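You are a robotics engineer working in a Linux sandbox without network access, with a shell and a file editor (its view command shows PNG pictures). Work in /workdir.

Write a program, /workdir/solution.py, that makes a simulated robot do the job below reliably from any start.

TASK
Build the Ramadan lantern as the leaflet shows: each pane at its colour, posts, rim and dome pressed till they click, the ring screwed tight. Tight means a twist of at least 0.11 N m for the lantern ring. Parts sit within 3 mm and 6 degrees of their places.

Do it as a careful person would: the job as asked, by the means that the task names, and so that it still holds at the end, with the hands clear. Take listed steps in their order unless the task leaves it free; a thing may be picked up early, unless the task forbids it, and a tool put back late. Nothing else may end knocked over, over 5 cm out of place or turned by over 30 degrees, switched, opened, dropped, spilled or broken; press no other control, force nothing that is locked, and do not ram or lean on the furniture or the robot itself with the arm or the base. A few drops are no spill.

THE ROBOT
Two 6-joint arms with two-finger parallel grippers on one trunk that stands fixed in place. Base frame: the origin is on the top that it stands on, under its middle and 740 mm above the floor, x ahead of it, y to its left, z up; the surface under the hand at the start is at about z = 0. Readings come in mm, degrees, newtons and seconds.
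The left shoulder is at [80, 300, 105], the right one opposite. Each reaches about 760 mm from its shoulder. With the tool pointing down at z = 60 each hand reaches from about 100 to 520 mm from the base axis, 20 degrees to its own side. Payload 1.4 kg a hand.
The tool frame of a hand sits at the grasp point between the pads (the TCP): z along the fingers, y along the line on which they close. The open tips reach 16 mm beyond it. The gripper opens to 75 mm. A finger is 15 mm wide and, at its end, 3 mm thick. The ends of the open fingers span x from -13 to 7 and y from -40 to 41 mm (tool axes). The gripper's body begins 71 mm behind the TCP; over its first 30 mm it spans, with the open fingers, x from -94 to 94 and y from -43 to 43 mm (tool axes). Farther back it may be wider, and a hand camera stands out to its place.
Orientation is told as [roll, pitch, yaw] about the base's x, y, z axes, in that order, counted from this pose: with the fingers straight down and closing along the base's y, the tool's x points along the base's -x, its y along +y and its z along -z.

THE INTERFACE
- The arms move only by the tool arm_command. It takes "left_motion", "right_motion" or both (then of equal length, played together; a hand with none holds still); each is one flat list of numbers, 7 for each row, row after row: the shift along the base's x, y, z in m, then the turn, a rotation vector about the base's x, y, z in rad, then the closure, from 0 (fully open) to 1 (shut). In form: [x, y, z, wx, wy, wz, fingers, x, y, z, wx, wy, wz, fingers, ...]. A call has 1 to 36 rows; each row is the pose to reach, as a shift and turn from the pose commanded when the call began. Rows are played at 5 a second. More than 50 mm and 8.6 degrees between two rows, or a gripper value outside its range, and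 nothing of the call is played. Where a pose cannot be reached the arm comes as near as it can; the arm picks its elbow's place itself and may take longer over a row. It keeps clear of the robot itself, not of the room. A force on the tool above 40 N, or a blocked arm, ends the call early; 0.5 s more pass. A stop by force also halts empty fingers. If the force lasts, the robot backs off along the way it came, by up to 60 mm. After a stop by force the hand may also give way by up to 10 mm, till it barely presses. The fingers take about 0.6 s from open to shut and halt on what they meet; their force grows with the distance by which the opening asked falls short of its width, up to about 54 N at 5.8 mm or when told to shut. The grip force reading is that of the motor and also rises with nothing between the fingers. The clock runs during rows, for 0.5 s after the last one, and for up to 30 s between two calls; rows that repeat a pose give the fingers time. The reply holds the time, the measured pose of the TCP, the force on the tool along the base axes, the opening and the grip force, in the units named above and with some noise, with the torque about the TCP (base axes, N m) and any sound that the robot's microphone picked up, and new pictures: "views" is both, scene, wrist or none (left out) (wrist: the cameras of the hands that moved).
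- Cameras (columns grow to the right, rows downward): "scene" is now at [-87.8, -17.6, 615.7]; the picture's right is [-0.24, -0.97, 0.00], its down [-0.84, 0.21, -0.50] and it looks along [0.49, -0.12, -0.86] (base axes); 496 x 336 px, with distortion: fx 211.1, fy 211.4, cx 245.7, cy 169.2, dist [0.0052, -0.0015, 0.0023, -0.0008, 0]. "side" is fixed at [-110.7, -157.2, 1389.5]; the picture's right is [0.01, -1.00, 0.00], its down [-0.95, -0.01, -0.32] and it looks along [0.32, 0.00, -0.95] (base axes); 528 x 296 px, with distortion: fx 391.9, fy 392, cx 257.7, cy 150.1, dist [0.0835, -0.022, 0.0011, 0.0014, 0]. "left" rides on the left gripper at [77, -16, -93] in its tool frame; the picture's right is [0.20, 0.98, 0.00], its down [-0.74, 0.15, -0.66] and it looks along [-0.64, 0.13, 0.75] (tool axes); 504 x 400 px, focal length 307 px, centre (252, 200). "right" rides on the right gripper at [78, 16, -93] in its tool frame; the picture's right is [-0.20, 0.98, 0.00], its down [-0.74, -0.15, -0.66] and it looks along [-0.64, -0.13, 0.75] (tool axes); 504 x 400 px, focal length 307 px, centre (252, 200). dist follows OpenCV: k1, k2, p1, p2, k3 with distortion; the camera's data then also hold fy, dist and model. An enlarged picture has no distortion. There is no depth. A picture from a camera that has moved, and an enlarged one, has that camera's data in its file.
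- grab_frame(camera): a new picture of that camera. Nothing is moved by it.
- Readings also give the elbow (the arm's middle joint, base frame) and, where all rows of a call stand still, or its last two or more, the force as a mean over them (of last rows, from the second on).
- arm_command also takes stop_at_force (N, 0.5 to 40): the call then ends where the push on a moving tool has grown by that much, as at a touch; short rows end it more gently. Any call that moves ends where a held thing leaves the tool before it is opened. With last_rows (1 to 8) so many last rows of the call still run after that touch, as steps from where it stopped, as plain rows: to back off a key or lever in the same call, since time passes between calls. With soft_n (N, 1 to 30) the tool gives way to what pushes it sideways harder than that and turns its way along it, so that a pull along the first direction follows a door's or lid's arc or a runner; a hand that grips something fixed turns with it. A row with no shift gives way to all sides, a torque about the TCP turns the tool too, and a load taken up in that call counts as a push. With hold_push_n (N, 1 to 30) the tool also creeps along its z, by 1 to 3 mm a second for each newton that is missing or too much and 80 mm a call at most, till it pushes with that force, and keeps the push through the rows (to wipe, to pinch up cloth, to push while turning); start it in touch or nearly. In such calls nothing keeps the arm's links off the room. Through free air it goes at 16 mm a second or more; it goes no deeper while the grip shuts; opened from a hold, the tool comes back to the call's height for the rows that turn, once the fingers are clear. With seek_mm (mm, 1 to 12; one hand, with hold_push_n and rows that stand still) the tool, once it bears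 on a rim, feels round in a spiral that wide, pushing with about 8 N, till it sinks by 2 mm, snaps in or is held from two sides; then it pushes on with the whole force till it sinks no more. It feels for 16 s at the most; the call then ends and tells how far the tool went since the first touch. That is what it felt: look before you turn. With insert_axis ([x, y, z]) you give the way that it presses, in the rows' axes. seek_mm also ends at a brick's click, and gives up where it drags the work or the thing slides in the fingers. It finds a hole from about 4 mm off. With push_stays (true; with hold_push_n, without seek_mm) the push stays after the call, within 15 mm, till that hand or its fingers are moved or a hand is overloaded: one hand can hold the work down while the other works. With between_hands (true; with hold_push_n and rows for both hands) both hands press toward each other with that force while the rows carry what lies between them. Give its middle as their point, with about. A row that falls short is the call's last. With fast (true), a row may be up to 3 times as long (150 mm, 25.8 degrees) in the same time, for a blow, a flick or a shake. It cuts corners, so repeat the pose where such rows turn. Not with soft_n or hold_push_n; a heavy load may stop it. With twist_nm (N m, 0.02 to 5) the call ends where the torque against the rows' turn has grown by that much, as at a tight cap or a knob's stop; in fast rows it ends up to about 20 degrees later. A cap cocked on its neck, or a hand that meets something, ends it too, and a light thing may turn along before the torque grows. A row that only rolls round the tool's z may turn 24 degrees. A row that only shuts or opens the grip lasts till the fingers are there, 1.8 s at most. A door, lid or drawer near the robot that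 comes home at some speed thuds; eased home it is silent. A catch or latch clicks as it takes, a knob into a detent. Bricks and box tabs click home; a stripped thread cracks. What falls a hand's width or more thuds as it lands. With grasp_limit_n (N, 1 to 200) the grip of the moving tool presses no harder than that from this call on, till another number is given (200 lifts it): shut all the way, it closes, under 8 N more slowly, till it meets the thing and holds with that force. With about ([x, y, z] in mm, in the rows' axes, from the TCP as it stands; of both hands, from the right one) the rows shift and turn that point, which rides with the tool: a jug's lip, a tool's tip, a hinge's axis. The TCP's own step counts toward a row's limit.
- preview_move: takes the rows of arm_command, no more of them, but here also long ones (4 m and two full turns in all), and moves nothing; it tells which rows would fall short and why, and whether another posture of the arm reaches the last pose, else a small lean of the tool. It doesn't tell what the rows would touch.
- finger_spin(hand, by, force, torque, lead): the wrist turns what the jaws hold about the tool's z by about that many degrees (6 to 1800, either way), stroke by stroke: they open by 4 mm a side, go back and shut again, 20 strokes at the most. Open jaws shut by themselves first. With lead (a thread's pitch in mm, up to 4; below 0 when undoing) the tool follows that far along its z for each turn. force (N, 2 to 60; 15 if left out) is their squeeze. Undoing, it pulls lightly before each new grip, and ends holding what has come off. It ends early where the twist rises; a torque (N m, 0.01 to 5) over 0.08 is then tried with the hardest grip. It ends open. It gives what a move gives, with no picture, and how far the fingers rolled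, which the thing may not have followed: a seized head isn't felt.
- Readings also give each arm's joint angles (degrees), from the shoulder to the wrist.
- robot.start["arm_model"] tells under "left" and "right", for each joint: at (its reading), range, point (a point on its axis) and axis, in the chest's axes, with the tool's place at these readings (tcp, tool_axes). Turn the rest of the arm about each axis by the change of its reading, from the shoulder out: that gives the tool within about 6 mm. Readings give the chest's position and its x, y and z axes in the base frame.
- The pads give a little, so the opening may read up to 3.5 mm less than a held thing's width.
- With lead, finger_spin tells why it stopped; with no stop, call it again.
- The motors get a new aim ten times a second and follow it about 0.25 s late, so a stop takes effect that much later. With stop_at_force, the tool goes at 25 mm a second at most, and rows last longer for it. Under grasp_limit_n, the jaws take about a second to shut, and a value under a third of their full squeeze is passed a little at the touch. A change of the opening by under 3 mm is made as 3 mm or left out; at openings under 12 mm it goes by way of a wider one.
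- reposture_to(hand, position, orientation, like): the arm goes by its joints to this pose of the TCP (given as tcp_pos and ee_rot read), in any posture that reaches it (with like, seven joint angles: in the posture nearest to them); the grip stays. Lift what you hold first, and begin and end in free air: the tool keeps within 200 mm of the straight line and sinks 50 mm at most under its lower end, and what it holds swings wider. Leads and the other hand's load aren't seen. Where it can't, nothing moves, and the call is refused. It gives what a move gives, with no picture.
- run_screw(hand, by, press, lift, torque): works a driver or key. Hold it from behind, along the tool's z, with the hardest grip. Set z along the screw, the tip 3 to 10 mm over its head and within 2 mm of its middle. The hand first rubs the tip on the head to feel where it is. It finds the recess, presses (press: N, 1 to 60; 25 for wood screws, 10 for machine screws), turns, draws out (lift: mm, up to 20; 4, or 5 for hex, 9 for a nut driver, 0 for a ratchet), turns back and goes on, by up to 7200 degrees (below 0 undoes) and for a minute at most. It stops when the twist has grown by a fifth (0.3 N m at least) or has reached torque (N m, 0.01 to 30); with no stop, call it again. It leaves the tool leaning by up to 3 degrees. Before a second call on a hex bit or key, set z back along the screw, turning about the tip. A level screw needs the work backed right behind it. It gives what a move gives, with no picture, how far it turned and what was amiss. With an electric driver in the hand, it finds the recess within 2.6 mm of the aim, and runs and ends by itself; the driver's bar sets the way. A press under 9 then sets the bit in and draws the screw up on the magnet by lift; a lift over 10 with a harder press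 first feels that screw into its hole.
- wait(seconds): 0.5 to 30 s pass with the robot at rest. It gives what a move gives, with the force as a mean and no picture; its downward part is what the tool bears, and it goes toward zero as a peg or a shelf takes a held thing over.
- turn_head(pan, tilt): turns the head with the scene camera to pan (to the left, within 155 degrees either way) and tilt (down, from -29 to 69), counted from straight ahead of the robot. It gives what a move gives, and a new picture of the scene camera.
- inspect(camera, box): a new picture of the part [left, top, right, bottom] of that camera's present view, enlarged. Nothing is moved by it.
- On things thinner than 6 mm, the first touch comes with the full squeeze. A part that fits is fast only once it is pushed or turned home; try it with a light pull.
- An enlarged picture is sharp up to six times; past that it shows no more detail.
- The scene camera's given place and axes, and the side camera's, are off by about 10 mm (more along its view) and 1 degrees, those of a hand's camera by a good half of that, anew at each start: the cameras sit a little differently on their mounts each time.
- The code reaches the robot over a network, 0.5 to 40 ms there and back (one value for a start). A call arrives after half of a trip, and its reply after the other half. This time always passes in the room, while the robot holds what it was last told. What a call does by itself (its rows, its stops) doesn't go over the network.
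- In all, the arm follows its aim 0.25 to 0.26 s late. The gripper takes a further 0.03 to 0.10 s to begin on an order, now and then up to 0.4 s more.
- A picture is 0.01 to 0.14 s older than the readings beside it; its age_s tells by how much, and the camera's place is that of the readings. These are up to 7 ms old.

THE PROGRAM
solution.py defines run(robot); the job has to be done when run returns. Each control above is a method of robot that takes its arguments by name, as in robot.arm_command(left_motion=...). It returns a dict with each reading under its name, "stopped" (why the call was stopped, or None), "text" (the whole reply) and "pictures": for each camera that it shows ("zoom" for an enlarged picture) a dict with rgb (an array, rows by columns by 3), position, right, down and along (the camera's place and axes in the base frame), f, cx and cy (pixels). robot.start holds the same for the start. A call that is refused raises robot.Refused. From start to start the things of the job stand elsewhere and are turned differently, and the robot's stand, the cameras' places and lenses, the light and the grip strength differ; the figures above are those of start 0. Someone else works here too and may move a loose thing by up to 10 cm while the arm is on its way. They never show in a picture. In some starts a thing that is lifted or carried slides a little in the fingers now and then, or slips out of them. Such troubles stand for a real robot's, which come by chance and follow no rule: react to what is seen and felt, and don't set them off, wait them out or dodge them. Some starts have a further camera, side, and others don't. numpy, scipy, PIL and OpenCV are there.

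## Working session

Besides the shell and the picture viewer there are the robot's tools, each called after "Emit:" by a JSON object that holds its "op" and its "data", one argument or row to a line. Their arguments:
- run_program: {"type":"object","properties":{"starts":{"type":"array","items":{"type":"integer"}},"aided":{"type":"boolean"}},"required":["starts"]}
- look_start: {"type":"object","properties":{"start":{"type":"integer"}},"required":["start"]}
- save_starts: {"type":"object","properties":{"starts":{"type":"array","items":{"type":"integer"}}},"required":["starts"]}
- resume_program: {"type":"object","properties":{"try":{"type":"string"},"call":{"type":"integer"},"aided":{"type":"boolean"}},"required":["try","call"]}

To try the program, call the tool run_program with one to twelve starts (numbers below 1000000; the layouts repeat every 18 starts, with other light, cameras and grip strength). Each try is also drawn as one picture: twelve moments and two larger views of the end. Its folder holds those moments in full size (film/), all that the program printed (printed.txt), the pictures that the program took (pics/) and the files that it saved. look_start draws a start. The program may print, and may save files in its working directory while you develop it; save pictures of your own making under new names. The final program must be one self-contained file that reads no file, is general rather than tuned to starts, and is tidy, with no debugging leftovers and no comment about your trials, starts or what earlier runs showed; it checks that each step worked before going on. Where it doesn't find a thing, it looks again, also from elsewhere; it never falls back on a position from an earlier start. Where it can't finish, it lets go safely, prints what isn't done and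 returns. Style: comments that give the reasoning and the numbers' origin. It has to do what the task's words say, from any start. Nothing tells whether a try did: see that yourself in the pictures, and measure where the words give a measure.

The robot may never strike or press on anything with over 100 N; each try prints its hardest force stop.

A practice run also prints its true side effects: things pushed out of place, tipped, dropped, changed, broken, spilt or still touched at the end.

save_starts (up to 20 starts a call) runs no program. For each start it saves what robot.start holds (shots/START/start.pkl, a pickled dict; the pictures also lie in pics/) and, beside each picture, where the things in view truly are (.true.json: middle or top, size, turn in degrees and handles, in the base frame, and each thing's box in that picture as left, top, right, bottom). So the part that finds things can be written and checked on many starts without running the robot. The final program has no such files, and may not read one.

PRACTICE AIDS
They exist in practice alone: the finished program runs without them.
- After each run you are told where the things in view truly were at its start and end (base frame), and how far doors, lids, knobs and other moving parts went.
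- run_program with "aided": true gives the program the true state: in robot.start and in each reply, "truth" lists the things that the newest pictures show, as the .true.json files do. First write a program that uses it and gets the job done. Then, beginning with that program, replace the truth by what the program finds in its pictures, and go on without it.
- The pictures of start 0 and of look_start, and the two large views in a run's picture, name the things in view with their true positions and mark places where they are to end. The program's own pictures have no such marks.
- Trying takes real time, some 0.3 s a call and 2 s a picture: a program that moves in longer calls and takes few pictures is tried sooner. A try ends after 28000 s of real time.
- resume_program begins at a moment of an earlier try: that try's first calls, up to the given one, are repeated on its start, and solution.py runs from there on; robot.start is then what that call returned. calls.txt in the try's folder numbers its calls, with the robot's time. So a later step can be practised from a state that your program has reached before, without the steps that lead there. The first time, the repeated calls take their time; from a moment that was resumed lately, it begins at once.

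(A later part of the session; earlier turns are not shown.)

```bash
cd /workdir && sed -n 225,315p dev/steps.py; cat dev/main.py dev/head.py
```

```text
    cost = np.maximum(left - 320, 0) / 10 + np.maximum(right - 380, 0) / 10 + 0.01 * drag \
        + np.maximum(150 - table_gaps(cell, sites, [base] + loose, 150.0), 0) / 10 + np.maximum(190 - sites[:, 0], 0) \
        + [3 * sum(in_the_way(cell, site, part.T[:3, 3], part.radius)[0] for part in loose) for site in sites]
    site, yaw = sites[np.argmin(cost)], heading(base.T[:, 0])
    return shifted(*site) @ rz(yaw + wrap(heading(site - cell.left.shoulder) - yaw, 60))


def set_base(cell, base):
    def off_site(leeway=1.0):
        off = sixes(inv(cell.site) @ base.T)
        return norm(off[:2]) > 14 * leeway or abs(wrap(off[5], 60)) > 8 * leeway

    check_table(cell)
    cell.site = choose_site(cell)
    note('site', cell.site, base.T)
    for part in cell.parts:
        if part.holder is None and in_the_way(cell, cell.site[:3, 3], part.T[:3, 3], part.radius)[0]:
            if not persist(cell, part, shift):
                raise Trouble('the %s cannot be moved out of the way' % part.name)
    if off_site():
        # One finger goes into the candle's well, the other outside a flat of the base.
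        poses = base.alike[:, None] @ held_at((0, (WELL_SIDE + BASE_SIDE) / 2, BASE_TOP - 8), [0, 8], (0, 0, TIP))
        slide(cell, base, Hold(poses, 0.0, 66, 52.5), cell.site, 6.0)
    if not off_site(1.6) and cdist(np.array(cell.marks)[:, :2], base.T[None, :2, 3]).min() > 30:
        calibrate(cell, base, 3)        # the arms' errors matter most where the lantern is built
        check_base(cell)
    if off_site(1.6):
        raise Trouble('the base is not at its site')


def fetch(cell, part, hover, turns=None):
    """Take a part for the lantern, if need be after setting it down afresh. Returns the arm and the seat, turned to suit it."""
    seats = part.place @ (part.alike if turns is None else turns)
    goals, givers = cell.base.T @ seats, None
    for _ in range(4):
        if part.fallen:
            givers = [arm.other for arm in cell.arms.values()
                      if np.isfinite(ease_at(arm, goals[:, None] @ part.hold.poses, part.hold.opening, [part], hover)).any()]
            givers = [arm for arm in givers if arm is not part.poor_giver] or givers
            arm = grab(cell, part, [part.across], None, 0, givers)
        else:
            arm = grab(cell, part, [part.hold], goals, hover)
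        if arm:
            arm = pass_on(arm, goals, hover) if arm.manner is part.across else arm
            part.seat = seats[easiest(arm, goals, hover)]
            return arm, part.seat
        if part.holder or not shift(cell, part, givers):
            make_room(cell, part)
    raise Trouble('no hand can take the %s for the lantern' % part.name)


def set_candle(cell, candle):
    arm, seat = fetch(cell, candle, 35)
    bring(arm, shifted(z=35) @ seat)
    any(lower(arm, seat, 4) for _ in pecks(arm, shifted(z=BASE_TOP - WELL_FLOOR) @ seat))
    leave(arm, 19)


def set_pane(cell, pane):
    """A pane goes in corner first, slides to the slot's end and then stands up, which needs no exact heading."""
    def slanted(along, height, slant=6.0):
        return seat @ shifted(21 + along, 0, height) @ ry(slant) @ shifted(-21)

    arm, seat = fetch(cell, pane, 30)
    top = BASE_TOP - WELL_FLOOR
    bring(arm, shifted(z=32) @ seat)
    for _ in pecks(arm, slanted(-3, top - 0.5), (21, 0, 0), likely=0.3):
        way = slanted(4, top - 4.5), slanted(4, top - 4.5, 0), slanted(0, top - 11, 0)
        arm.line(*[tool_for(arm, T) for T in way], step=2, touching=True)
        note('stood', offset(arm, seat), arm.force)
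        if offset(arm, seat)[2] < top - 5.5 and lower(arm, seat, 3):
            break
    leave(arm, 11)


def set_post(cell, post):
    rack = cell.racks[1]
    if len(cell.parts_in(rack)) == 6:       # beside the leaflet or a wall, a post might be had only with a badly tilted hand
        with contextlib.suppress(Trouble):
            persist(cell, rack, functools.partial(pull_rack, parts=cell.parts_in(rack)), 2)
    arm, seat = fetch(cell, post, 15)
    bring(arm, shifted(*14 * unit(seat[:2, 3]), 15) @ seat)
    any(press(arm, seat, (12, 18)) for _ in pecks(arm, shifted(z=PIN_TOP - BASE_TOP) @ seat))
    leave(arm, 9)


def press_collar(cell, rim):
    """Press on two opposite corners of the rim's collar with the open fingers, which loads all six pins alike."""
    tilts, fingertips = np.array([10, 20, 30, 40]), (4, 0, TIP)
    poses = ((rim.seat @ rim.alike)[:, None] @ rz(90) @ held_at((0, 0, COLLAR_TOP), tilts, fingertips))
    scores = np.array([ease_at(arm, cell.base.T @ poses, FULL_OPENING, [rim], 15) - 0.4 * tilts for arm in cell.arms.values()])
def run(robot):
    cell = Cell(robot)
    furnish(cell)
    try:
        build(cell)
        print('The lantern is built.')
    except Exception as trouble:
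        missing = [part.name for part in cell.parts if part.holder is not cell.base]
        print('Giving up: %s. Not done: %s.' % (trouble, ', '.join(missing + ['tightening the ring'])))
    finally:
        clear_hands(cell)
"""Builds the Ramadan lantern in the leaflet's order: candle, panes, posts, rim, dome, crown and ring.

The arms are soft and their readings are off by millimetres, so nothing is placed by the readings alone:
  - The robot first measures its own errors, by looking at things on the table with all three cameras.
  - Each part is found by fitting its outline to pictures, and seen once more just before it is taken.
  - Over the lantern, the held part and the lantern are fitted in the same pictures. The part is rubbed into its
    opening and pressed till the microphone hears its click; then it is let go and seen to sit in its place.
  - A step that fails is begun again, once the part has been found anew.
"""
```

```bash
cd /workdir && cat dev/room.py dev/find.py
```

```text
# ---------------------------------------------------------------- things, and keeping clear of them

class Trouble(Exception):
    """A step has not worked."""


class Stopped(Trouble):
    """A move has ended early."""


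class Thing:
    """Something in the room: its model, its pose T (None while unknown) and how unsure that is (mm)."""

    def __init__(self, name, model, T=None, slack=0.0, turns=1, rests=(np.eye(4),)):
        self.name, self.model, self.T, self.slack = name, model, T, slack
        self.alike = rz(np.arange(turns) * 360.0 / turns)       # the turns that leave its shape the same
        self.round = turns > 6
        self.home = self.anchor = None      # its pose before the robot moved it, and the last one that was sure
        self.clicked, self.maybe_upset, self.taken_from = False, False, (None, None)
        self.holder = self.seat = None      # the rack or the base that it stands in, and its pose there
        self.points = np.vstack([q.points for q in self.lumps])
        self.middle = (self.points.min(0) + self.points.max(0)) / 2
        self.rests = [self.resting(T) for T in rests]       # the ways that it lies on the table, the usual one first

    @property
    def lumps(self):
        return [q for q in self.model if q.normal is None]

    @property
    def radius(self):
        return np.linalg.norm(apply(self.rests[0], self.points)[:, :2], axis=1).max()

    def is_over(self, holder, seat):
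        return holder is not None and seat is not None and norm((self.T - holder.T @ seat)[:2, 3]) < 25

    def resting(self, T):
        """Turned as in T, with its middle over the origin and its lowest point on the table."""
        points = apply(pose(T), self.points)
        return pose(T, -np.r_[(points.min(0) + points.max(0))[:2] / 2, points[:, 2].min()])

    def skin(self):
        """Points about 8 mm apart on its edges, which stand for it while it is carried."""
        ends = np.vstack([q.points[ConvexHull(q.points).simplices[:, :2]] for q in self.lumps])
        s = np.linspace(0, 1, 15)[:, None, None]
        points = (s * ends[:, 0] + (1 - s) * ends[:, 1]).reshape(-1, 3)
        return points[np.unique(np.round(points / 8), axis=0, return_index=True)[1]]

    def narrow(self, gaps, centres, radii):
        """Lower the gaps of these balls (centres 3 x n) where this thing is nearer than all before it."""
        local = self.T[:3, :3].T @ (centres - self.T[:3, 3:])
        near = np.flatnonzero(box_gap(local, self.points) - radii - self.slack < gaps)
        if len(near):
            local = local[:, near]
            gaps[near] = np.minimum(gaps[near], np.min([q.gap(local) for q in self.lumps], 0) - radii[near] - self.slack)


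def table_gaps(cell, spots, ignore=(), enough=110.0):
    """How far each of these spots of the table is from the nearest thing."""
    gaps = np.full(len(spots), enough)
    for thing in cell.obstacles():
        if thing not in ignore:
            thing.narrow(gaps, (spots + 4 * Z).T, np.zeros(len(spots)))
    return gaps


def arms_apart(arm, postures, enough=60.0, parked=False):
    """For each posture, the least gap (mm) to the other arm, as that stands or once it is parked.

    The robot itself keeps its arms up to 25 mm farther apart than these balls would, but lets the fingers meet."""
    centres, radii = arm_balls(arm.hand, postures, arm.width, arm.load())
    gaps = np.full(centres.shape[:2], enough)
    extra = 25 if arm.other.station is PARKED else np.clip(2 * radii, 6, 25)
    radii = np.broadcast_to(radii * 1.15 + arm.slack + extra, gaps.shape)
    others, sizes = arm.other.balls(arm.other.station if parked else arm.other.joints)
    cloud = np.r_[others - sizes[:, None], others + sizes[:, None]]
    near = box_gap(centres.reshape(-1, 3).T, cloud).reshape(gaps.shape) - radii < enough
    if near.any():
        gaps[near] = np.minimum((cdist(others, centres[near]) - sizes[:, None]).min(0) - radii[near], enough)
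    return gaps.min(1)


def clearance(arm, postures, opening=None, ignore=(), loaded=True, alone=False, enough=45.0):
    """For each posture, the least gap (mm) between this arm, with what it holds, and everything else.

    alone means that the other arm will have been parked by then."""
    centres, radii = arm_balls(arm.hand, postures, arm.width if opening is None else opening, arm.load() if loaded else None)
    count, hand = len(centres), slice(ARM_BALLS, None)
    gaps = np.full(centres.shape[:2], enough)
    # The robot itself refuses poses in which the hand folds too near its own shoulder. It lets the camera come nearer.
    keep_off = radii[hand] + np.r_[-12, np.full(len(radii) - ARM_BALLS - 1, 15)]
    for k in range(TRUNK_BALLS):
        apart = np.sqrt(np.sum((centres[:, hand] - centres[:, k, None]) ** 2, 2))
        gaps[:, hand] = np.minimum(gaps[:, hand], apart - keep_off - radii[k])
    radii = radii * 1.15 + arm.slack        # the bigger a piece of the arm, the less exactly it is known
    radii[:ELBOW_BALLS] -= 0.7 * arm.slack      # but the errors of the joints add up only toward the hand
    radii[:len(LINK_BALLS[0])] = -1e3       # the shoulder stays where it is in any case
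    # Where the thing to be taken is seen below the table, the arm's heights are off by that much.
    floor = min([arm.cell.floor] + [apply(t.T, t.points)[:, 2].min() for t in ignore if t.T is not None and t is not arm.held])
    gaps[:, hand] = np.minimum(gaps[:, hand], centres[:, hand, 2] - radii[hand] - floor)
    gaps, centres, radii = gaps.ravel(), centres.reshape(-1, 3).T.copy(), np.tile(radii, count)
    for thing in arm.cell.obstacles():
        if thing not in ignore:
            thing.narrow(gaps, centres, radii)
    return np.minimum(gaps.reshape(count, -1).min(1), arms_apart(arm, postures, enough, alone))


def stride(hand, postures):
    """Length of each step along these postures: that of the TCP, or of a point 300 mm from the turning axis."""
    T = fk(hand, postures)
    cos = (np.einsum('nij,nij->n', T[1:, :3, :3], T[:-1, :3, :3]) - 1) / 2
    return np.maximum(np.linalg.norm(np.diff(T[:, :3, 3], axis=0), axis=1), 300 * np.arccos(np.clip(cos, -1, 1)))


def leg(hand, a, b, step):
    """Postures from a to b, about step mm apart, and how far along each lies."""
    length = stride(hand, np.linspace(a, b, 7)).sum()
    n = int(length / step) + 2
    return np.linspace(a, b, n), np.linspace(0, length, n)


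def route(arm, goal, wanted=22.0):
    """Postures through which the arm gets to the goal, keeping the wanted gap (mm) except near its two ends.

    If the straight way in joint angles is blocked, the shortest way over a cloud of free postures is taken."""
    ends, scale = np.array([arm.joints, goal]), np.array([3, 3, 3, 2, 2, 1])
    room = np.minimum(clearance(arm, ends), wanted) - 1.5

    def blocked(a, b):
        postures, _ = leg(arm.hand, a, b, 10.0)
        away = np.abs(postures[:, None] - ends).max(2)
        return postures[clearance(arm, postures) <= np.minimum((room + 1.2 * away).min(1), wanted)]

    if not len(blocked(*ends)):
        return ends
    chance = np.random.default_rng(0)
    for count in (100, 400):
        near = fk(arm.hand, ends[np.arange(count) % 2])
        near[:, :3, 3] += chance.normal((-15, 0, 60), (35, 35, 45), (count, 3)) * chance.uniform(0.3, 1.5, (count, 1))
        between = ends[0] + chance.uniform(0, 1, (count, 1)) * (ends[1] - ends[0]) \
            + chance.normal((0, -12, -5, -8, 0, 0), (15, 15, 15, 20, 12, 15), (count, 6))
        nodes = np.vstack([ik(arm.hand, near), between])
        nodes = nodes[arm.margin(nodes) > 3]
        nodes = np.vstack([ends, nodes[clearance(arm, nodes) > wanted + 3]])
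        squares, known = cdist(nodes * scale, nodes * scale, 'sqeuclidean') + 1e-6, set()
        length = np.sqrt(squares) + 25
        for _ in range(count // 2):
            total, before = dijkstra(length, indices=0, return_predecessors=True)
            if np.isinf(total[1]):
                break
            way = [1]
            while way[0]:
                way.insert(0, before[way[0]])
            for i, j in zip(way, way[1:]):
                hits = [] if (i, j) in known else blocked(nodes[i], nodes[j])
                if len(hits):
                    # Other legs that pass close to the same posture are likely to be blocked too, so they count longer.
                    away = np.sum(((nodes - hits[len(hits) // 2]) * scale) ** 2, 1)
                    along = away[:, None] - away + squares
                    share = np.clip(along / (2 * squares), 0, 1)
                    length += 25 * np.exp((share * along - share ** 2 * squares - away[:, None]) / min(0.4 * away.min() + 1, 500))
                    length[i, j] = length[j, i] = np.inf
                    break
                known.add((i, j))
            else:
                note('route', wanted, count, _, len(way))
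                return nodes[way]
    if wanted > 8:
        return route(arm, goal, wanted / 2)
    raise Trouble('the %s arm finds no free way' % arm.hand)


def viewpoints(arm, target, distances, count=500, turns=70.0, tilts=(0, 55), alone=True):
    """Free postures in which this hand's camera has the target in the clear upper part of its picture."""
    chance = np.random.default_rng(1)
    toward = heading(target - arm.shoulder)
    T = rz(toward + chance.uniform(-turns, turns, count)) @ ry(-chance.uniform(*tilts, count)) \
        @ rx(chance.uniform(-0.3, 0.3, count) * turns) @ DOWN
    ahead = apply(arm.mount, chance.uniform(*distances, (count, 1)) * unit((0, -0.3, 1)))
    T[:, :3, 3] = target - np.einsum('nij,nj->ni', T[:, :3, :3], ahead)
    postures = ik(arm.hand, T)
    # Swung round by over 105 degrees, the arm folds up between its shoulder and the mast, where the robot cuts moves short.
    postures = postures[(arm.margin(postures) > 5) & (np.abs(postures[:, 0]) < 105)]
    room = clearance(arm, postures, alone=alone) if len(postures) else np.zeros(0)
    return postures[room > np.clip(0.6 * room.max(initial=0), 2, 12)]


# ---------------------------------------------------------------- finding things on the table

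WALL = [Piece(None, block((0, 400), (-1000, 1000), (0, 900)))]
TABLE = block(np.arange(44, 560, 4), np.arange(-780, 720, 4), (0,))     # all that either arm can reach


class Pattern:
    """A thing in one of the ways that it rests on the table, for a search over all places and turns."""

    def __init__(self, model, rest, period):
        self.model = [Piece(q.colour, q.points, q.normal) for q in model if q.colour in MATERIALS.keys() - {'gap', 'bore'}]
        points = apply(rest, np.vstack([q.points for q in model]))
        self.rest, self.height, self.radius = rest, points[:, 2].max(), np.linalg.norm(points[:, :2], axis=1).max()
        self.blur = np.clip(self.radius / 24, 2.0, 10.0)
        self.yaws = np.linspace(0, period, math.ceil(np.radians(period) * self.radius / (2.5 * self.blur)), endpoint=False)

    @functools.lru_cache(2000)
    def probes(self, slope, yaw):
        """Points just inside and outside its outline, and their colours, for an eye that looks along x and so far down."""
        eye = shifted(z=self.height / 2) @ ry(90 + slope) @ rz(-90) @ shifted(z=-600)
        scale = min(1.5, 140 / math.hypot(self.radius, self.height / 2))
        view = View({'rgb': np.zeros((8, 8, 3)), 'f': 600 * scale, 'cx': 160, 'cy': 160}, eye)
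        view.h = view.w = 320
        T = rz(yaw) @ self.rest
        spots, n, colours = outline(view, self.model, T)
        some = np.linspace(0, len(spots) - 1, min(len(spots), 60)).astype(int)
        spots, out = apply(T, spots[some]), self.blur * n[some] @ view.R[:, :2].T
        return np.stack([spots - out, spots + 1.4 * out]), colours[some]

    def search(self, view, spots, blockers):
        """The best score (0 to 1) at each of these spots of the table, and the yaw that gives it."""
        scores, yaws = np.zeros((2, len(spots)))
        middle = spots + Z * self.height / 2
        shown = np.flatnonzero(view.inside(view.project(middle)) & (view.depth(middle) > 80))
        if not len(shown):
            return scores, yaws
        k = view.f / np.median(view.depth(middle[shown]))
        free = 1 - view.mask([apply(T, q.points) for model, T in view.blockers + blockers for q in model], k).astype(np.float32)
        free[[0, -1]] = free[:, [0, -1]] = 0
        around = cv2.blur(view.map(self.model[0].colour) * free, (int(1.5 * min(self.radius, 60) * k) + 1,) * 2)
        shown = shown[sample(around, view.project(middle[shown])) > 0.1]
        ray = middle[shown] - view.o
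        bearing = np.degrees(np.arctan2(ray[:, 1], ray[:, 0]))
        slopes = 12 * np.round(np.degrees(np.arctan2(-ray[:, 2], np.hypot(*ray.T[:2]))) / 12)
        maps = {c: np.dstack([cv2.GaussianBlur(view.map(c), (0, 0), 0.6 * self.blur * k), free])
                for c in {q.colour for q in self.model}}
        for slope in np.unique(slopes):
            group, bearings = shown[slopes == slope], bearing[slopes == slope]
            frames = (inv(view.T) @ shifted(*spots[group].T) @ rz(bearings))[:, :3].astype(np.float32)
            for yaw in self.yaws:
                points, colours = self.probes(slope, yaw)
                total, seen = 0, np.full(len(group), 0.25 * len(colours) + 1)      # so a mostly hidden thing scores low
                for c in set(colours):
                    d = frames[:, :, :3] @ points[:, colours == c].reshape(-1, 3).T.astype(np.float32) + frames[:, :, 3:]
                    uv = np.stack([view.c[i] + view.f * d[:, i] / np.maximum(d[:, 2], 1) for i in (0, 1)], -1)
                    inner, outer = np.split(sample(maps[c], uv), 2, axis=1)
                    weight = inner[..., 1] * outer[..., 1]
                    total = total + np.sum(weight * np.clip(inner[..., 0] - outer[..., 0], -0.3, 1), 1)
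                    seen = seen + weight.sum(1)
                better = total / seen > scores[group]
                scores[group[better]], yaws[group[better]] = (total / seen)[better], (bearings + yaw)[better]
        return scores, yaws


def candidates(cell, thing, views, rests, count=3):
    """The poses on the table at which the thing matches these views best, with their scores, best first."""
    found, own = [], [thing] + cell.parts_in(thing)
    for rest in rests:
        symmetric = thing in cell.parts and abs(rest[2, 2]) > 0.99
        pattern = Pattern(cell.whole(thing), rest, 360 / len(thing.alike) if symmetric else 360)
        spots = TABLE[np.all(TABLE[:, :2] % (4 if pattern.blur < 4 else 8) < 4, 1)]
        spots = spots[table_gaps(cell, spots, own, 1.0) > -4]
        scores, yaws = np.array([pattern.search(view, spots, others(cell, *own)) for view in views]).transpose(1, 0, 2)
        yaws, scores = yaws[scores.argmax(0), np.arange(len(spots))], scores.max(0)
        for _ in range(count):
            k = np.argmax(scores)
            found.append((scores[k], shifted(*spots[k]) @ rz(yaws[k]) @ rest))
            scores[np.linalg.norm(spots - spots[k], axis=1) < max(25, 0.6 * pattern.radius)] = 0
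    return [(score, T) for score, T in sorted(found, key=lambda f: -f[0])[:count] if score > 0.12]


def others(cell, *things):
    """What may stand in the way of a look at these things."""
    return [(t.model, t.T) for t in cell.things if t.T is not None and t not in things and t.lumps[0].colour]


def glance(cell, camera, thing, guess=None, search=12.0, shift=(10, 10, 2), tilt=(0.7, 0.7, 10), reaches=(3,)):
    """Fit a thing, with all that stands in it, to a new picture enlarged to where it is thought to be."""
    guess = thing.T if guess is None else guess
    model, blockers = cell.whole(thing), others(cell, thing, *cell.parts_in(thing))
    view = cell.look(camera, apply(guess, np.vstack([q.points for q in model])), search + 6)
    tilt = tilt * np.array([1, 1, 0.01 if thing.round and abs(guess[2, 2]) > 0.9 else 1])
    found = max((fit([view], model, guess, shift, tilt, search, pose(p=guess[:3, 3]), blockers, reach) for reach in reaches),
                key=lambda body: body.count)
    found.view = view
    note('see', camera, thing.name, found.T, sixes(inv(guess) @ found.T), found.share, found.count, view=view, items=[(model, found.T)], blockers=blockers)
    return found


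def see(arm, thing, **doubt):
    """Look at a thing with this hand's camera and, if it is about where it was, put its pose right."""
    found = glance(arm.cell, arm.hand, thing, **doubt)
    if found.good(0.45):
        arm.cell.put(thing, found.T)
        thing.slack = 0.0
    return found.good(0.45)


def turn_to(arm, target, distances, ignore=()):
    """Go to the nearest posture that gives this hand's camera a clear look at the target, from above and aslant."""
    choices = viewpoints(arm, target, distances, turns=45, tilts=(0, 35))
    if len(choices):
        choices = choices[np.argsort(np.linalg.norm(choices - arm.joints, axis=1))[:25]]
        blockers = others(arm.cell, *ignore)
        covered = [hidden(eye, target + circle(12, 0, 6), blockers).sum() for eye in arm.camera(choices)[:, :3, 3]]
        arm.travel(choices[np.argmin(covered)])
    return len(choices) > 0


def look_over(arm, thing):
    """Go and see a thing as a whole before the hand comes near it."""
    near, own = 170 + thing.radius, [thing] + arm.cell.parts_in(thing)
    return not turn_to(arm, apply(thing.T, thing.middle), (near, near + 90), own) or see(arm, thing, search=20)


def head_views(cell):
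    """The whole table in eight enlarged pictures."""
    cell.park()
    return [cell.look('scene', block(x, (y - 200, y + 200), (0, 100)), 0)
            for x in ((70, 330), (300, 560)) for y in (-510, -170, 170, 510)]


def hand_views(cell, near):
    """Pictures from the hands of what lies behind things for the head, beginning near this point."""
    for spot in sorted(block((190, 430), (-520, -290, -60, 170, 380), (20,)), key=lambda p: norm(p - near)):
        for arm in sorted(cell.arms.values(), key=lambda arm: abs(norm(spot - arm.shoulder) - 330)):
            if not arm.held and turn_to(arm, spot, (260, 380)):
                yield [cell.look(arm.hand)]
                break


def pick_out(cell, thing, views, rests, share=0.5):
    """Check the likeliest places in a closer picture each, and note the thing at the one that fits best."""
    best = (0, None)
    for score, guess in candidates(cell, thing, views, rests):
        if score < best[0]:
            break
        found = glance(cell, views[0].name, thing, guess, 8, 12, (1.5, 1.5, 10), np.arange(4, 5 + thing.radius / 25, 4))
        note('candidate', thing.name, score, found.share, found.count)
        if found.good(share, 20) and score * found.share ** 2 > best[0]:
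            # The fit was free to leave the table, since the camera's place is unsure; the line of sight leads back to it.
            eye, seen, meant = found.view.o, apply(found.T, thing.middle), apply(guess, thing.middle)
            spot = eye + (seen - eye) * (meant - eye)[2] / (seen - eye)[2]
            if table_gaps(cell, spot[None] * (1, 1, 0), [thing] + cell.parts_in(thing))[0] > -4:      # else it is a wall's foot
                best = (score * found.share ** 2, shifted(*spot) @ rz(np.degrees(found.x[5])) @ shifted(*-meant) @ guess)
    if best[1] is not None:
        cell.put(thing, best[1])
        thing.slack = 3.0
    return best[1] is not None


def locate(cell, thing, views=None):
    """Search the table for a thing: with the head, and then with the hands' cameras.

    Meanwhile the hands keep clear of where it stood, since it may only be hidden."""
    before, last = thing.T, TABLE.mean(0) if thing.T is None else thing.T[:3, 3]
    if last[2] > 15 and not thing.is_over(cell.base, thing.seat):       # it has fallen from there
        thing.T = None
    thing.holder, rests = None, thing.rests if thing.maybe_upset else thing.rests[:1]
    floor, cell.floor = cell.floor, 100.0       # it may stand anywhere, so the hands keep above it
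    try:
        if not pick_out(cell, thing, views or head_views(cell), rests) \
                and not any(pick_out(cell, thing, views, rests) for views in hand_views(cell, last)):
            thing.maybe_upset = True
            raise Trouble('the %s is nowhere to be seen' % thing.name)
    finally:
        cell.floor = floor
    if before is not None and thing not in cell.parts and thing.T[:2, 0] @ before[:2, 0] < 0:
        cell.put(thing, thing.T @ rz(180))      # the base and the racks look much the same after half a turn


def find_wall(views, facing_yaw, offsets):
    """The wall that lies in about this direction: it is where the table's grey meets the walls' colour."""
    yaws = facing_yaw + np.arange(-5, 5.1, 1.0)     # the robot does not stand quite square to the table
    scores = np.zeros((len(yaws), len(offsets)))
    for (k, yaw), view in itertools.product(enumerate(yaws), views):
        line = apply(rz(yaw), block(offsets, (0,), (0,))[:, None] + np.arange(-800, 800, 12)[:, None] * Y)
        table, wall, beyond = (sample(view.map(colour), view.project(line + apply(rz(yaw), d * X)))
                               for colour, d in (('table', -4), ('wall', 4), ('wall', 16)))
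        scores[k] += np.sum(table * np.minimum(wall, beyond) * view.inside(view.project(line)) * (line[..., 0] > 0), 1)
    k, j = np.unravel_index(np.argmax(scores), scores.shape)
    note('wall', yaws[k], offsets[j], scores.max())
    # The shade at the wall's foot makes it seem about 4 mm farther off than it is.
    return Thing('wall', WALL, rz(yaws[k]) @ shifted(offsets[j] - 4))


def find_room(cell, views, leaflet, slack):
    """Note the three walls, the leaflet's stand, which is taken to be solid behind the sheet, and the room's rear.

    There a cabinet and a door frame stand at the table's edge, 200 mm behind the robot, in reach of the elbows."""
    cell.walls = []
    if not pick_out(cell, leaflet, [cell.look('scene')], leaflet.rests, 0.3):       # in warm light it is as pale as the wall
        raise Trouble('the leaflet is not seen')
    sheet = leaflet.points
    cell.walls = [Thing('stand', [Piece(None, np.vstack([sheet, sheet + 150 * X]))], leaflet.T),
                  Thing('rear', WALL, rz(180) @ shifted(170)),
                  *[find_wall(views, way, np.arange(near, 850, 2.0)) for way, near in ((0, 400), (90, 330), (-90, 330))]]
    for wall in cell.walls:
        wall.slack = slack


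def colour_scores(view, points, blockers=()):
    """How well those of the points that are in sight match each of the panes' colours."""
    points = points[~hidden(view.o, points, view.blockers + list(blockers))]
    return [sample(view.map(colour), view.project(points)).sum() / (len(points) + 1) for colour in COLOURS]


def read_marks(cell):
    """The colour of the mark at each of the base's six slots."""
    base, mark = glance(cell, 'scene', cell.base), block((55.5, 57, 58.5), np.arange(-12, 13, 4), (BASE_TOP,))
    scores = np.array([colour_scores(base.view, apply(base.T @ rz(60 * k + 30), mark)) for k in range(6)])
    note('marks', scores.max(1), scores.argmax(1), np.sort(scores, 1)[:, 1])
    if scores.max(1).min() < 0.3:
        raise Trouble("the base's colour marks cannot be read")
    return [COLOURS[k] for k in scores.argmax(1)]


def match_panes(cell, rack, marks):
    """For each pane in the rack, the slot whose mark it matches; done for all together, so that each slot gets one."""
    panes = cell.parts_in(rack)
    view = cell.look('scene', apply(rack.T, np.vstack([q.points for q in cell.whole(rack)])))
    face = block(np.arange(-17, 18, 4), (0,), np.arange(30, 99, 4))
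    scores = np.array([colour_scores(view, apply(pane.T, face), others(cell, pane)) for pane in panes])
    _, slots = linear_sum_assignment(-scores[:, [COLOURS.index(colour) for colour in marks]])
    note('panes', scores.max(1), scores.argmax(1), np.sort(scores, 1)[:, 1], slots)
    if any(COLOURS[k] != marks[slot] for k, slot in zip(scores.argmax(1), slots)):
        raise Trouble("the panes' colours do not match the base's marks")
    return slots
```

```bash
cd /workdir && cat dev/arm.py dev/cell.py
```

```text
# ---------------------------------------------------------------- driving a soft arm
# Both figures were read off the arm: the stiffness from how far it trails under a known push, the
# friction from how far a command has to reverse before a joint follows.

STIFFNESS = np.array([80.0, 80, 80, 10, 10, 10])        # N m per rad
FRICTION = np.array([0.3, 0.5, 0.55, 0.45, 0.42, 0.35])     # degrees
# What is wrong with an arm's readings, as first guess and spread: each joint's offset and play
# (degrees), its flex (degrees per N m), and the camera's seat (mm, degrees).
ERRORS = np.r_[[0.0] * 6, [0.13] * 6, [0, 0.07, 0.03, 0.4, 0.6, 0], [0.0] * 6]
SPREAD = np.r_[[1.5] * 3, [3.0] * 3, [0.08] * 6, [0.01, 0.04, 0.04, 0.2, 0.2, 0.2], [6.0] * 3, [1.0] * 3]
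MASSES = ((1, 1.2, (0, 0, 170)), (2, 0.9, (-50, 0, 140)), (3, 0.45, (0, 0, 60)), (5, 0.9, (-35, 0, -110)))


def torques(hand, q, link, point, force):
    """The torque (N m) at each joint from a force (N) on a point of this link."""
    frames = links(hand, q)
    at = frames[link] @ np.r_[point, 1.0]
    return np.stack([np.sum(f[..., :3, axis] * np.cross(at[..., :3] - f[..., :3, 3], force), -1) * (j <= link)
                     for j, (f, axis) in enumerate(zip(frames[:5] + frames[4:5], (2, 1, 1, 1, 0, 2)))], -1) / 1000


def weight_torques(hand, q):
    return sum(torques(hand, q, link, point, -9.81 * mass * Z) for link, mass, point in MASSES)


def misreading(errors, lag, load):
    """True minus read joint angles; lag (-1 to 1) tells to which side each joint's play is taken up."""
    return errors[:6] - errors[6:12] * lag + errors[12:18] * load


def camera_pose(pic):
    return pose(Rot.from_matrix(np.array([pic['right'], pic['down'], pic['along']]).T).as_matrix(), pic['position'])


class Arm:
    """One arm. All poses and joint angles that go in or come out are true ones, not readings."""

    def __init__(self, cell, hand):
        self.cell, self.hand, self.other = cell, hand, None
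        self.errors, self.slack = ERRORS.copy(), 20.0
        self.lag, self.side, self.sag, self.free_sag = np.zeros((4, 6))
        self.closure, self.push, self.shoulder = 0.0, np.zeros(6), np.array([60, 300 * SIDE[hand], 0])
        self.held = self.grip = self.held_width = None      # what it holds, the pose of that in the tool, the opening
        self.manner = None      # the kind of grasp that it holds it with
        self.station = PARKED       # the posture in which it waits while the other arm works
        self.balked = np.zeros((0, 6))      # postures beyond which it would not go
        self.take(cell.robot.start)
        self.aim = fk(hand, self.q)
        self.mount = inv(self.aim) @ camera_pose(cell.robot.start['pictures'][hand])

    def take(self, reply):
        roll, pitch, yaw = reply[self.hand + '_ee_rot']
        self.q = ik(self.hand, shifted(*reply[self.hand + '_tcp_pos']) @ rz(yaw) @ ry(pitch) @ rx(roll) @ DOWN)
        self.width = float(reply[self.hand + '_width'])
        self.force, self.torque = (np.array(reply.get(self.hand + key, np.zeros(3)), float)
                                   for key in ('_contact_force', '_ft_torque'))

    @property
    def joints(self):
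        return self.q + misreading(self.errors, self.lag, weight_torques(self.hand, self.q) - self.push)

    @property
    def T(self):
        return fk(self.hand, self.joints)

    def camera(self, joints, errors=None):
        return fk(self.hand, joints) @ self.mount @ small((self.errors if errors is None else errors)[18:])

    def margin(self, joints):
        return margin(joints - self.errors[:6])

    def hold(self, thing, grip):
        self.held, self.grip, self.held_width = thing, grip, self.width

    def load(self):
        return np.c_[apply(self.grip, self.held.skin), np.zeros(len(self.held.skin))] if self.held else None

    def balls(self, joints):
        centres, radii = arm_balls(self.hand, joints, self.width, self.load())
        return centres[0], radii + self.slack

    def torques(self, wrench, point=(0, 0, 0)):
        """The joint torques that put this force (N) and moment (N m), in base axes, on a point of the tool."""
        force, moment = np.asarray(wrench[:3], float), np.asarray(wrench[3:], float)
        moment = moment + np.cross(self.T[:3, :3] @ point, force) / 1000
        return np.r_[force / 1000, moment] @ jacobian(self.hand, self.joints)

    def wrench(self, point=(0, 0, 0)):
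        """The force and moment that the joints' springs now put on a point of the tool, beyond their friction."""
        lead = ik(self.hand, self.aim) - self.q - self.sag - FRICTION * self.side
        return np.linalg.solve(np.array([self.torques(w, point) for w in np.eye(6)]).T, np.radians(lead) * STIFFNESS)

    def relax(self, rows=4, push=np.zeros(6)):
        """Take the push off, or down to this one, where the tool stands."""
        self.follow([self.joints] * rows, push=np.linspace(self.push, push, rows + 1)[1:], touching=True)

    def command(self, motion, **options):
        """Send rows to the arm. Returns None, or why they fell short."""
        reply = self.cell.call('arm_command', **{self.hand + '_motion': motion}, **options)
        if reply['stopped'] or 'out of reach' in reply['text']:
            # The command has been cut back to somewhere unknown. The force reading tells how far it leads.
            lead = np.degrees(self.torques(-np.r_[self.force, self.torque]) / STIFFNESS) * (not reply['stopped'])
            self.aim, self.push = fk(self.hand, self.q + lead), np.zeros(6)
            return reply['stopped'] or 'out of reach'

    def follow(self, path, push=0.0, rest=2, touching=False, leeway=0.8, **options):
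        """Play a path of postures, one to a row.

        The command runs ahead of each joint by its friction and by the sag that was last seen in free air.
        push holds joint torques to exert, for all rows or for each: it is asked for as a lead on the springs."""
        path = np.atleast_2d(path)
        push = np.broadcast_to(push, path.shape)
        sides = [self.side]
        for step in np.diff(np.vstack([self.joints, path]), axis=0):
            sides.append(np.clip(sides[-1] + step / 0.08, -1, 1))
        sides = np.array(sides[1:])
        reads = path - misreading(self.errors, sides, weight_torques(self.hand, path) - push)
        orders = reads + FRICTION * sides + self.sag + np.degrees(push / STIFFNESS)
        orders = np.clip(orders, LIMITS[:, 0] + 0.5, LIMITS[:, 1] - 0.5)
        rows = [ik(self.hand, self.aim)]
        for order in orders:
            parts = int(stride(self.hand, np.array([rows[-1], order]))[0] / 40) + 1
            rows += list(np.linspace(rows[-1], order, parts + 1)[1:])
        rows = fk(self.hand, np.array(rows[1:] + rows[-1:] * rest))
        before = self.q
        for batch in np.array_split(rows, math.ceil(len(rows) / 36)):
            motion = [float(x) for T in batch for x in
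                      (*(T[:3, 3] - self.aim[:3, 3]) / 1000, *turn_between(self.aim, T), self.closure)]
            self.aim = batch[-1]
            why = self.command(motion, **options)
            if why:
                if why == 'out of reach' or 'blocked' in why and not touching:
                    self.balked = np.vstack([self.balked, self.joints])
                raise Stopped('the %s arm fell short: %s' % (self.hand, why))
        # The motors went along the plan, bent so that it ends where they were read; the play trails them.
        went = reads + (self.q - reads[-1]) * np.linspace(0, 1, len(reads) + 1)[1:, None]
        for step in np.diff(np.vstack([before, went]), axis=0):
            self.lag = np.clip(self.lag + step / np.maximum(self.errors[6:12], 0.03), -1, 1)
        self.side, self.push = sides[-1], push[-1]
        if not touching:
            self.sag = np.clip(orders[-1] - self.q - FRICTION * self.side, self.free_sag - leeway, self.free_sag + leeway)

    def travel(self, goal, parking=False):
        """Go to a posture or pose by a free way, slowly where it is tight and at the way's corners."""
        goal = goal if goal.ndim == 1 else ik(self.hand, goal)
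        if self.margin(goal) < 0:
            raise Trouble('the %s arm cannot reach its goal' % self.hand)
        if arms_apart(self, np.linspace(self.joints, goal, 8)[1:]).min() < 25 and not parking:
            self.other.park()
        way, path = route(self, goal), []
        for a, b in zip(way, way[1:]):
            postures, along = leg(self.hand, a, b, 6.0)
            speed = np.minimum(0.6 * clearance(self, postures), 0.7 * np.minimum(along, along[-1] - along))
            rows = np.r_[0, np.cumsum(np.diff(along) / np.clip(speed[1:] + 5, 6, 36))]
            share = np.interp(np.linspace(0, rows[-1], int(rows[-1]) + 2)[1:], rows, np.linspace(0, 1, len(rows)))
            path += list(a + share[:, None] * (b - a))
        self.follow(path, leeway=2.0)
        # The joints sag by a degree at most. Any more means that the robot has shifted its command.
        self.sag = self.free_sag = np.clip(self.sag, -1, 1)
        self.aim = fk(self.hand, self.q + FRICTION * self.side + self.sag)

    def park(self):
        if np.abs(self.joints - self.station).max() > 6:
            self.travel(self.station, parking=True)

    def line(self, *goals, step=5.0, push=0.0, **options):
        """Move the tool straight from pose to pose, so many mm to a row, while the push changes evenly."""
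        poses = [self.T]
        for goal in goals:
            start = poses[-1]
            shift, spin = goal[:3, 3] - start[:3, 3], turn_between(start, goal)
            n = int(max(norm(shift), 100 * norm(spin)) / step) + 1
            poses += [pose(turn(spin * k / n) @ start[:3, :3], start[:3, 3] + shift * k / n) for k in range(1, n + 1)]
        path = ik(self.hand, np.array(poses[1:]))
        if self.margin(path).min() < -2:
            raise Trouble('the %s arm cannot follow a straight line there' % self.hand)
        self.follow(path, np.linspace(self.push, np.broadcast_to(push, 6), len(path) + 1)[1:], **options)

    def settle(self, goal, point=(0, 0, 0), within=0.8, tries=3):
        """Correct in free air until this point of the tool is where the goal pose has it."""
        for k in range(tries):
            if norm(apply(self.T, point) - apply(goal, point)) < within:
                break
            self.line(goal, leeway=0.8 + 0.5 * k)       # it may have to push a loose pane aside

    def fingers(self, opening):
        """Set the opening (mm; 0 is the full squeeze) while the arm's command stays as it is."""
        self.closure = float(np.clip(1 - opening / FULL_OPENING, 0, 1))
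        self.command([0.0] * 6 + [self.closure])        # such a row waits for the fingers


# ---------------------------------------------------------------- the robot as a whole, and its calibration

MAST = [Piece(None, lathe([(45, 0), (45, 25)], 8), rough=True), Piece(None, block((-22, 22), (-22, 22), (0, 700)), rough=True)]


class Cell:
    """The robot, what it knows of the room, and the pictures by which it has measured its own errors."""

    def __init__(self, robot):
        self.robot, self.things = robot, [Thing('mast', MAST, shifted(-10), 5.0)]
        self.arms = {hand: Arm(self, hand) for hand in SIDE}
        self.left, self.right = self.arms.values()
        self.left.other, self.right.other = self.right, self.left
        self.lens = dict(robot.start['pictures'])
        self.base = Thing('base', base_model(['glass'] * 6), turns=6)
        self.things.append(self.base)
        self.walls, self.racks, self.parts, self.site = [], [], [], None     # the site is where the base is to stand
        self.fitting = None     # the part that is being built in
        self.floor = 100.0      # until the table has been searched, the hands stay above anything on it
        self.head_error, self.sightings, self.marks = np.zeros(6), [], []

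    def obstacles(self):
        return [t for t in self.things + self.walls if t.T is not None and t not in (self.left.held, self.right.held)]

    def nearest_arm(self, thing):
        return min(self.arms.values(), key=lambda arm: norm(thing.T[:3, 3] - arm.shoulder))

    def hand_with(self, thing):
        return next((arm for arm in self.arms.values() if arm.held is thing), None)

    def park(self):
        for arm in self.arms.values():
            arm.park()

    def parts_in(self, holder):
        return [t for t in self.things if t.holder is holder]

    def put(self, thing, T, sure=True):
        """Note where a thing is; what stands in it goes with it."""
        thing.T, thing.anchor = T, T if sure else thing.anchor
        for part in self.parts_in(thing):
            part.T = None if T is None else T @ part.seat

    def set_in(self, part, holder, seat):
        part.holder, part.seat, part.T = holder, seat, holder.T @ seat

    def whole(self, thing):
        """The model of a thing with all that stands in it."""
        return thing.model + [q.placed(part.seat) for part in self.parts_in(thing) for q in part.model]

    def call(self, control, **arguments):
        try:
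            reply = getattr(self.robot, control)(**arguments)
        except self.robot.Refused as refusal:
            raise Trouble('%s was refused: %s' % (control, refusal))
        for arm in self.arms.values() if 'left_tcp_pos' in reply else ():
            arm.take(reply)
            if arm.held:
                arm.held.T = arm.T @ arm.grip
        heard = str(reply.get('heard'))
        if self.fitting and ('snap' in heard or 'pop' in heard):        # a pop is a click coming undone
            self.fitting.clicked = heard.rfind('snap') > heard.rfind('pop')
        return reply

    def camera(self, name):
        if name == 'scene':
            return camera_pose(self.lens[name]) @ small(self.head_error)
        return self.arms[name].camera(self.arms[name].joints)

    def look(self, name, points=None, border=8.0, box=None):
        """A picture from this camera, enlarged (up to six times) so that it just shows the points."""
        lens = self.lens[name]
        size = np.array(lens['rgb'].shape[1::-1])
        if points is not None:
            d = apply(inv(self.camera(name)), points)
            depth = np.maximum(d[:, 2:], 30.0)
            low = np.clip((lens['f'] * (d[:, :2] - border) / depth).min(0) + (lens['cx'], lens['cy']), 0, size)
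            high = np.clip((lens['f'] * (d[:, :2] + border) / depth).max(0) + (lens['cx'], lens['cy']), 0, size)
            half = size * np.clip(((high - low) / size).max(), 1 / 6, 1) / 2
            middle = np.clip((low + high) / 2, half, size - half)
            box = np.r_[middle - half, middle + half]
        box = [int(round(x)) for x in ((0, 0, *size) if box is None else box)]
        pic = self.call('inspect', camera=name, box=box)['pictures']['zoom']
        if name != 'scene':     # the camera's place has more digits than the tool's reading
            arm = self.arms[name]
            arm.q = ik(name, camera_pose(pic) @ inv(arm.mount))
            if arm.held:
                arm.held.T = arm.T @ arm.grip
        blockers = [b for a in self.arms.values()
                    for b in arm_blockers(a.hand, a.joints, a.width)[-1 if a.hand == name else 0:]]
        view = View(pic, self.camera(name), blockers)
        view.name = name
        view.readings = None if name == 'scene' else (arm.q, arm.lag, weight_torques(name, arm.q) - arm.push)
        return view

    def posed(self, name, readings, errors):
        """Where a camera was at these readings, if the robot has these errors."""
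        if name == 'scene':
            return camera_pose(self.lens[name]) @ small(errors[name])
        q, lag, load = readings
        return self.arms[name].camera(q + misreading(errors[name], lag, load), errors[name])

    def sight(self, view, found, mark):
        """Keep a fitted pose for the calibration: that of a numbered flat thing, or (None) of the hand's own fingers."""
        floor = np.r_[[0.3] * 3, [0.001] * 3]
        weights = np.linalg.cholesky(np.linalg.inv(0.3 * found.cov + np.diag(floor ** 2))).T
        self.sightings.append((view.name, view.readings, inv(view.T) @ found.T, weights, mark))

    def calibrate(self):
        """Find the errors of both arms and the head, and the marks' places, that agree best with all sightings."""
        def unpack(x):
            return {'left': x[:24], 'right': x[24:48], 'scene': x[48:54]}, x[54:].reshape(-1, 3)

        def misfit(x, sighting):
            errors, marks = unpack(x)
            name, readings, seen, weights, mark = sighting
            if mark is None:
                off = inv(self.arms[name].mount @ small(errors[name][18:]) @ seen)
            else:
                off = inv(self.posed(name, readings, errors) @ seen) @ shifted(*marks[mark][:2]) @ rz(marks[mark][2])
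            return weights @ (sixes(off) * np.r_[1, 1, 1, np.radians([1, 1, 1])])

        x = np.r_[self.left.errors, self.right.errors, self.head_error, np.ravel(self.marks)]
        guess = np.r_[ERRORS, ERRORS, np.zeros(6), x[54:]]
        spread = np.r_[SPREAD, SPREAD, 8, 8, 15, 1, 1, 1, np.full(len(x) - 54, 1e3)]
        own = {'left': range(24), 'right': range(24, 48), 'scene': range(48, 54)}
        for _ in range(3):
            H, g = np.diag(spread ** -2.0), (guess - x) / spread ** 2
            for sighting in self.sightings:
                mark = sighting[-1]
                used = [*own[sighting[0]], *([] if mark is None else range(54 + 3 * mark, 57 + 3 * mark))]
                r = misfit(x, sighting)
                J = np.array([misfit(x + 1e-3 * np.eye(len(x))[k], sighting) - r for k in used]).T / 1e-3
                trust = 1 / (1 + r @ r / 100) if len(self.sightings) > 8 else 1.0
                H[np.ix_(used, used)] += trust * J.T @ J
                g[used] -= trust * J.T @ r
            x = x + np.linalg.solve(H, g)
        errors, marks = unpack(x)
        self.left.errors, self.right.errors, self.head_error, self.marks = *errors.values(), list(marks)


def measure_fingers(cell, arm):
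    """See where the open fingers are in the hand's own camera, which ties that camera to the fingertips."""
    view = cell.look(arm.hand, box=(126, 60, 378, 260))
    view.blockers = []
    model = hand_model(round(arm.width))
    found = fit([view], model, arm.T, 6, 0.5, search=16, reach=5)
    found = fit([view], model, found.T, 3, 0.5)
    if found.good(0.7):
        cell.sight(view, found, None)
    return found.good(0.7)


def sight_mark(cell, view, thing, guess, doubt):
    """Fit the newest mark's thing to a picture, and calibrate afresh with it. Tells whether it was seen."""
    blockers, fits = others(cell, thing), []
    # Until its arm is calibrated, a hand's camera may look more than 10 degrees past where it is read to look.
    for swing in [(0, 0, 0), *circle(7, 0, 6), *circle(13, 0, 8)][:None if doubt > 30 else 1]:
        start = view.T @ small(np.r_[0, 0, 0, swing]) @ inv(view.T) @ guess
        rough = fit([view], thing.model, start, doubt, doubt / 7, doubt, blockers=blockers, reach=7)
        fits.append(fit([view], thing.model, rough.T, 10, 3, blockers=blockers))
        if fits[-1].good(0.8, 60):
            break
    found = max(fits, key=lambda body: body.share * body.count)
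    if found.good(0.6, 60):
        cell.sight(view, found, len(cell.marks) - 1)
        cell.calibrate()
        cell.put(thing, shifted(*cell.marks[-1][:2]) @ rz(cell.marks[-1][2]))
    note('calib', view.name, thing.name, found.T, found.share, found.count, cell.marks[-1], view=view, items=[(thing.model, found.T)], blockers=blockers)
    return found.good(0.6, 60)


def calibrate_arm(cell, arm, thing, count):
    """Look at a thing from postures as unlike as possible, and learn the arm's errors as the views come in."""
    visited, seen, fresh, fingers = [arm.joints], 0, arm.slack > 0, False
    arm.closure = 0.0
    for _ in range(2 * count):
        choices = viewpoints(arm, apply(thing.T, thing.middle), (115 + thing.radius, 325 + thing.radius))
        if seen >= count or not len(choices):
            break
        unlike = cdist(choices, visited).min(1)
        visited.append(choices[np.argmax(unlike) if seen else np.argmin(np.abs(unlike - 30))])
        with contextlib.suppress(Trouble):
            arm.travel(visited[-1])
            fingers = fingers or not fresh or measure_fingers(cell, arm)
            doubt = 45.0 if fresh and seen < 3 else 20.0
            seen += sight_mark(cell, cell.look(arm.hand, apply(thing.T, thing.points), doubt), thing, thing.T, doubt)
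    if fresh and (seen < 3 or not fingers):
        raise Trouble('the %s hand cannot be calibrated' % arm.hand)
    arm.slack = 0.0


def calibrate(cell, thing, count):
    """Have all three cameras look at a thing that stands flat on the table, each hand's up to so many times."""
    cell.park()
    cell.marks.append(np.r_[thing.T[:2, 3], heading(thing.T[:, 0])])
    try:
        if sight_mark(cell, cell.look('scene', apply(thing.T, thing.points), 30), thing, thing.T, 20.0):
            for arm in cell.arms.values():
                calibrate_arm(cell, arm, thing, count)
        elif thing is cell.base:
            raise Trouble('the base is not where it was')
    except Trouble:
        # The thing may have been moved between two views, which would spoil the sums.
        cell.marks.pop()
        cell.sightings = [s for s in cell.sightings if s[-1] != len(cell.marks)]
        raise
    note('calibrated', cell.head_error, cell.left.errors[:6], cell.right.errors[:6])
```

```bash
cd /workdir && grep -n "TROUBLE\|=====\|TEXT" runs/044_start1012/log.txt | cut -c1-260 | tail -40; cat tmp/g2.py; cat tmp/c7.py
```

```text
1:c2 ===== survey_room base 0 3.90 
57:c83 ===== survey_table base 0 157.60 
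106:c125 ===== set_base base 0 198.70 
116:c140 ===== shift rim 0 198.70 
125:c150   TEXT ['stopped in row 4 (right hand): the held thing left the tool; the commanded pose is now the measured one'] 
126:c150 TROUBLE rim the right arm fell short: stopped in row 4 (right hand): the held thing left the tool; the commanded pose is now the measured one follow:984 < travel:1007 < put_down:1996 < shift:2021 < guarded:2610 
127:c150 ===== shift rim 1 217.40 
166:c214 ===== set_part candle 0 343.50 
219:c253 ===== set_part green pane 0 389.30 
268:c290 ===== set_part blue pane 0 431.80 
317:c326 ===== set_part red pane 0 474.80 
366:c361 ===== set_part red pane 0 519.20 
411:c391 ===== set_part blue pane 0 556.80 
452:c423 ===== set_part green pane 0 599.90 
494:c455 ===== set_part post 0 643.40 
500:c460 ===== pull post rack 0 643.40 
554:c499   TEXT ['heard: snap'] 
562:c504 ===== set_part post 0 723.40 
588:c529   TEXT ['heard: snap'] 
596:c534 ===== set_part post 0 758.40 
656:c576   TEXT ['heard: snap'] 
666:c582 ===== set_part post 0 812.40 
693:c609   TEXT ['heard: snap'] 
701:c614 ===== set_part post 0 855.10 
712:c629   TEXT ['stopped in row 9 (left hand): the held thing left the tool; the commanded pose is now the measured one'] 
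713:c629 TROUBLE post the left arm fell short: stopped in row 9 (left hand): the held thing left the tool; the commanded pose is now the measured one follow:984 < line:1027 < grab:1624 < fetch:2163 < set_post:2202 < set_part:2492 < guarded:2610 
714:c629 ===== set_part post 1 870.50 
715:c630 TROUBLE post the left arm cannot follow a straight line there line:1026 < let_go:1673 < free_hands:1907 < recover:1915 
716:c630 ===== set_part post 2 871.40 
742:c675 TROUBLE post the fingers missed the post take:1588 < pass_on:1652 < fetch:2165 < set_post:2202 < set_part:2492 < guarded:2610 
743:c675 ===== set_part post 3 922.30 
765:c714 TROUBLE post the fingers missed the post take:1588 < pass_on:1652 < fetch:2165 < set_post:2202 < set_part:2492 < guarded:2610 
766:c714 ===== set_part post 4 989.10 
788:c753 TROUBLE post the fingers missed the post take:1588 < pass_on:1652 < fetch:2165 < set_post:2202 < set_part:2492 < guarded:2610 
import sys; sys.argv=sys.argv[:1]
exec(open('/workdir/tmp/g1.py').read().split("if __name__")[0])
def states(run): return sorted(glob.glob(f'/workdir/{run}/s0*.pkl')+glob.glob(f'/workdir/{run}/s1*.pkl')) or sorted(glob.glob(f'/workdir/runs/{run}/s[01]*.pkl'))
def whyl(arm,q,opening=None,ignore=()):
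    out={}
    for t in arm.cell.obstacles():
        if t not in ignore: out[t.name]=min(out.get(t.name,99),clearance(arm,q,opening,[o for o in arm.cell.obstacles() if o is not t],alone=True)[0])
    out['self/floor']=clearance(arm,q,opening,arm.cell.obstacles(),alone=True)[0]
    out['other']=arms_apart(arm,q)[0]
    return [(k,round(float(v),1)) for k,v in sorted(out.items(),key=lambda kv:kv[1])[:3]]
def layout(c):
    for t in c.things+c.walls:
        if t.T is not None and t.holder is None and t.name!='mast': print(' ',t.name,show(t.T).round(0)[[0,1,5]],end=';')
    print()
exec(open('/workdir/tmp/g2.py').read())
for run in ('042_start85','043_start1021','044_start1016'):
    l=[l for l in open(f'/workdir/runs/{run}/log.txt') if 'see scene leaflet' in l][0]
    m=re.match(r'c(\d+) see (\w+) leaflet \[(.*?)\] \[(.*?)\] ([\d.]+) (\d+) #(\d+)@(\d+)',l)
    guess=P6(m[3])@inv(small(np.array(m[4].split(),float))); v=view_at(run,int(m[8]),'scene')
    for close in (0,1):
      if close:
        p=loadpic(picmap(run)[int(m[8])]); p['rgb']=cv2.morphologyEx(p['rgb'],cv2.MORPH_CLOSE,np.ones((11,11),np.uint8)); v=View(p,v.T,[])
      for back in (0,20,40):
        out=[]; g=shifted(*back*unit(v.o-apply(guess,(40,0,147))))@guess
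        for reach in (4,8,12):
            f=fit([v],LEAFLET,g,12,(1.5,1.5,10),8,pose(p=g[:3,3]),[],reach); out.append('%.2f'%f.share)
        print(run,close,back,*out,show(f.T).round(0))
```

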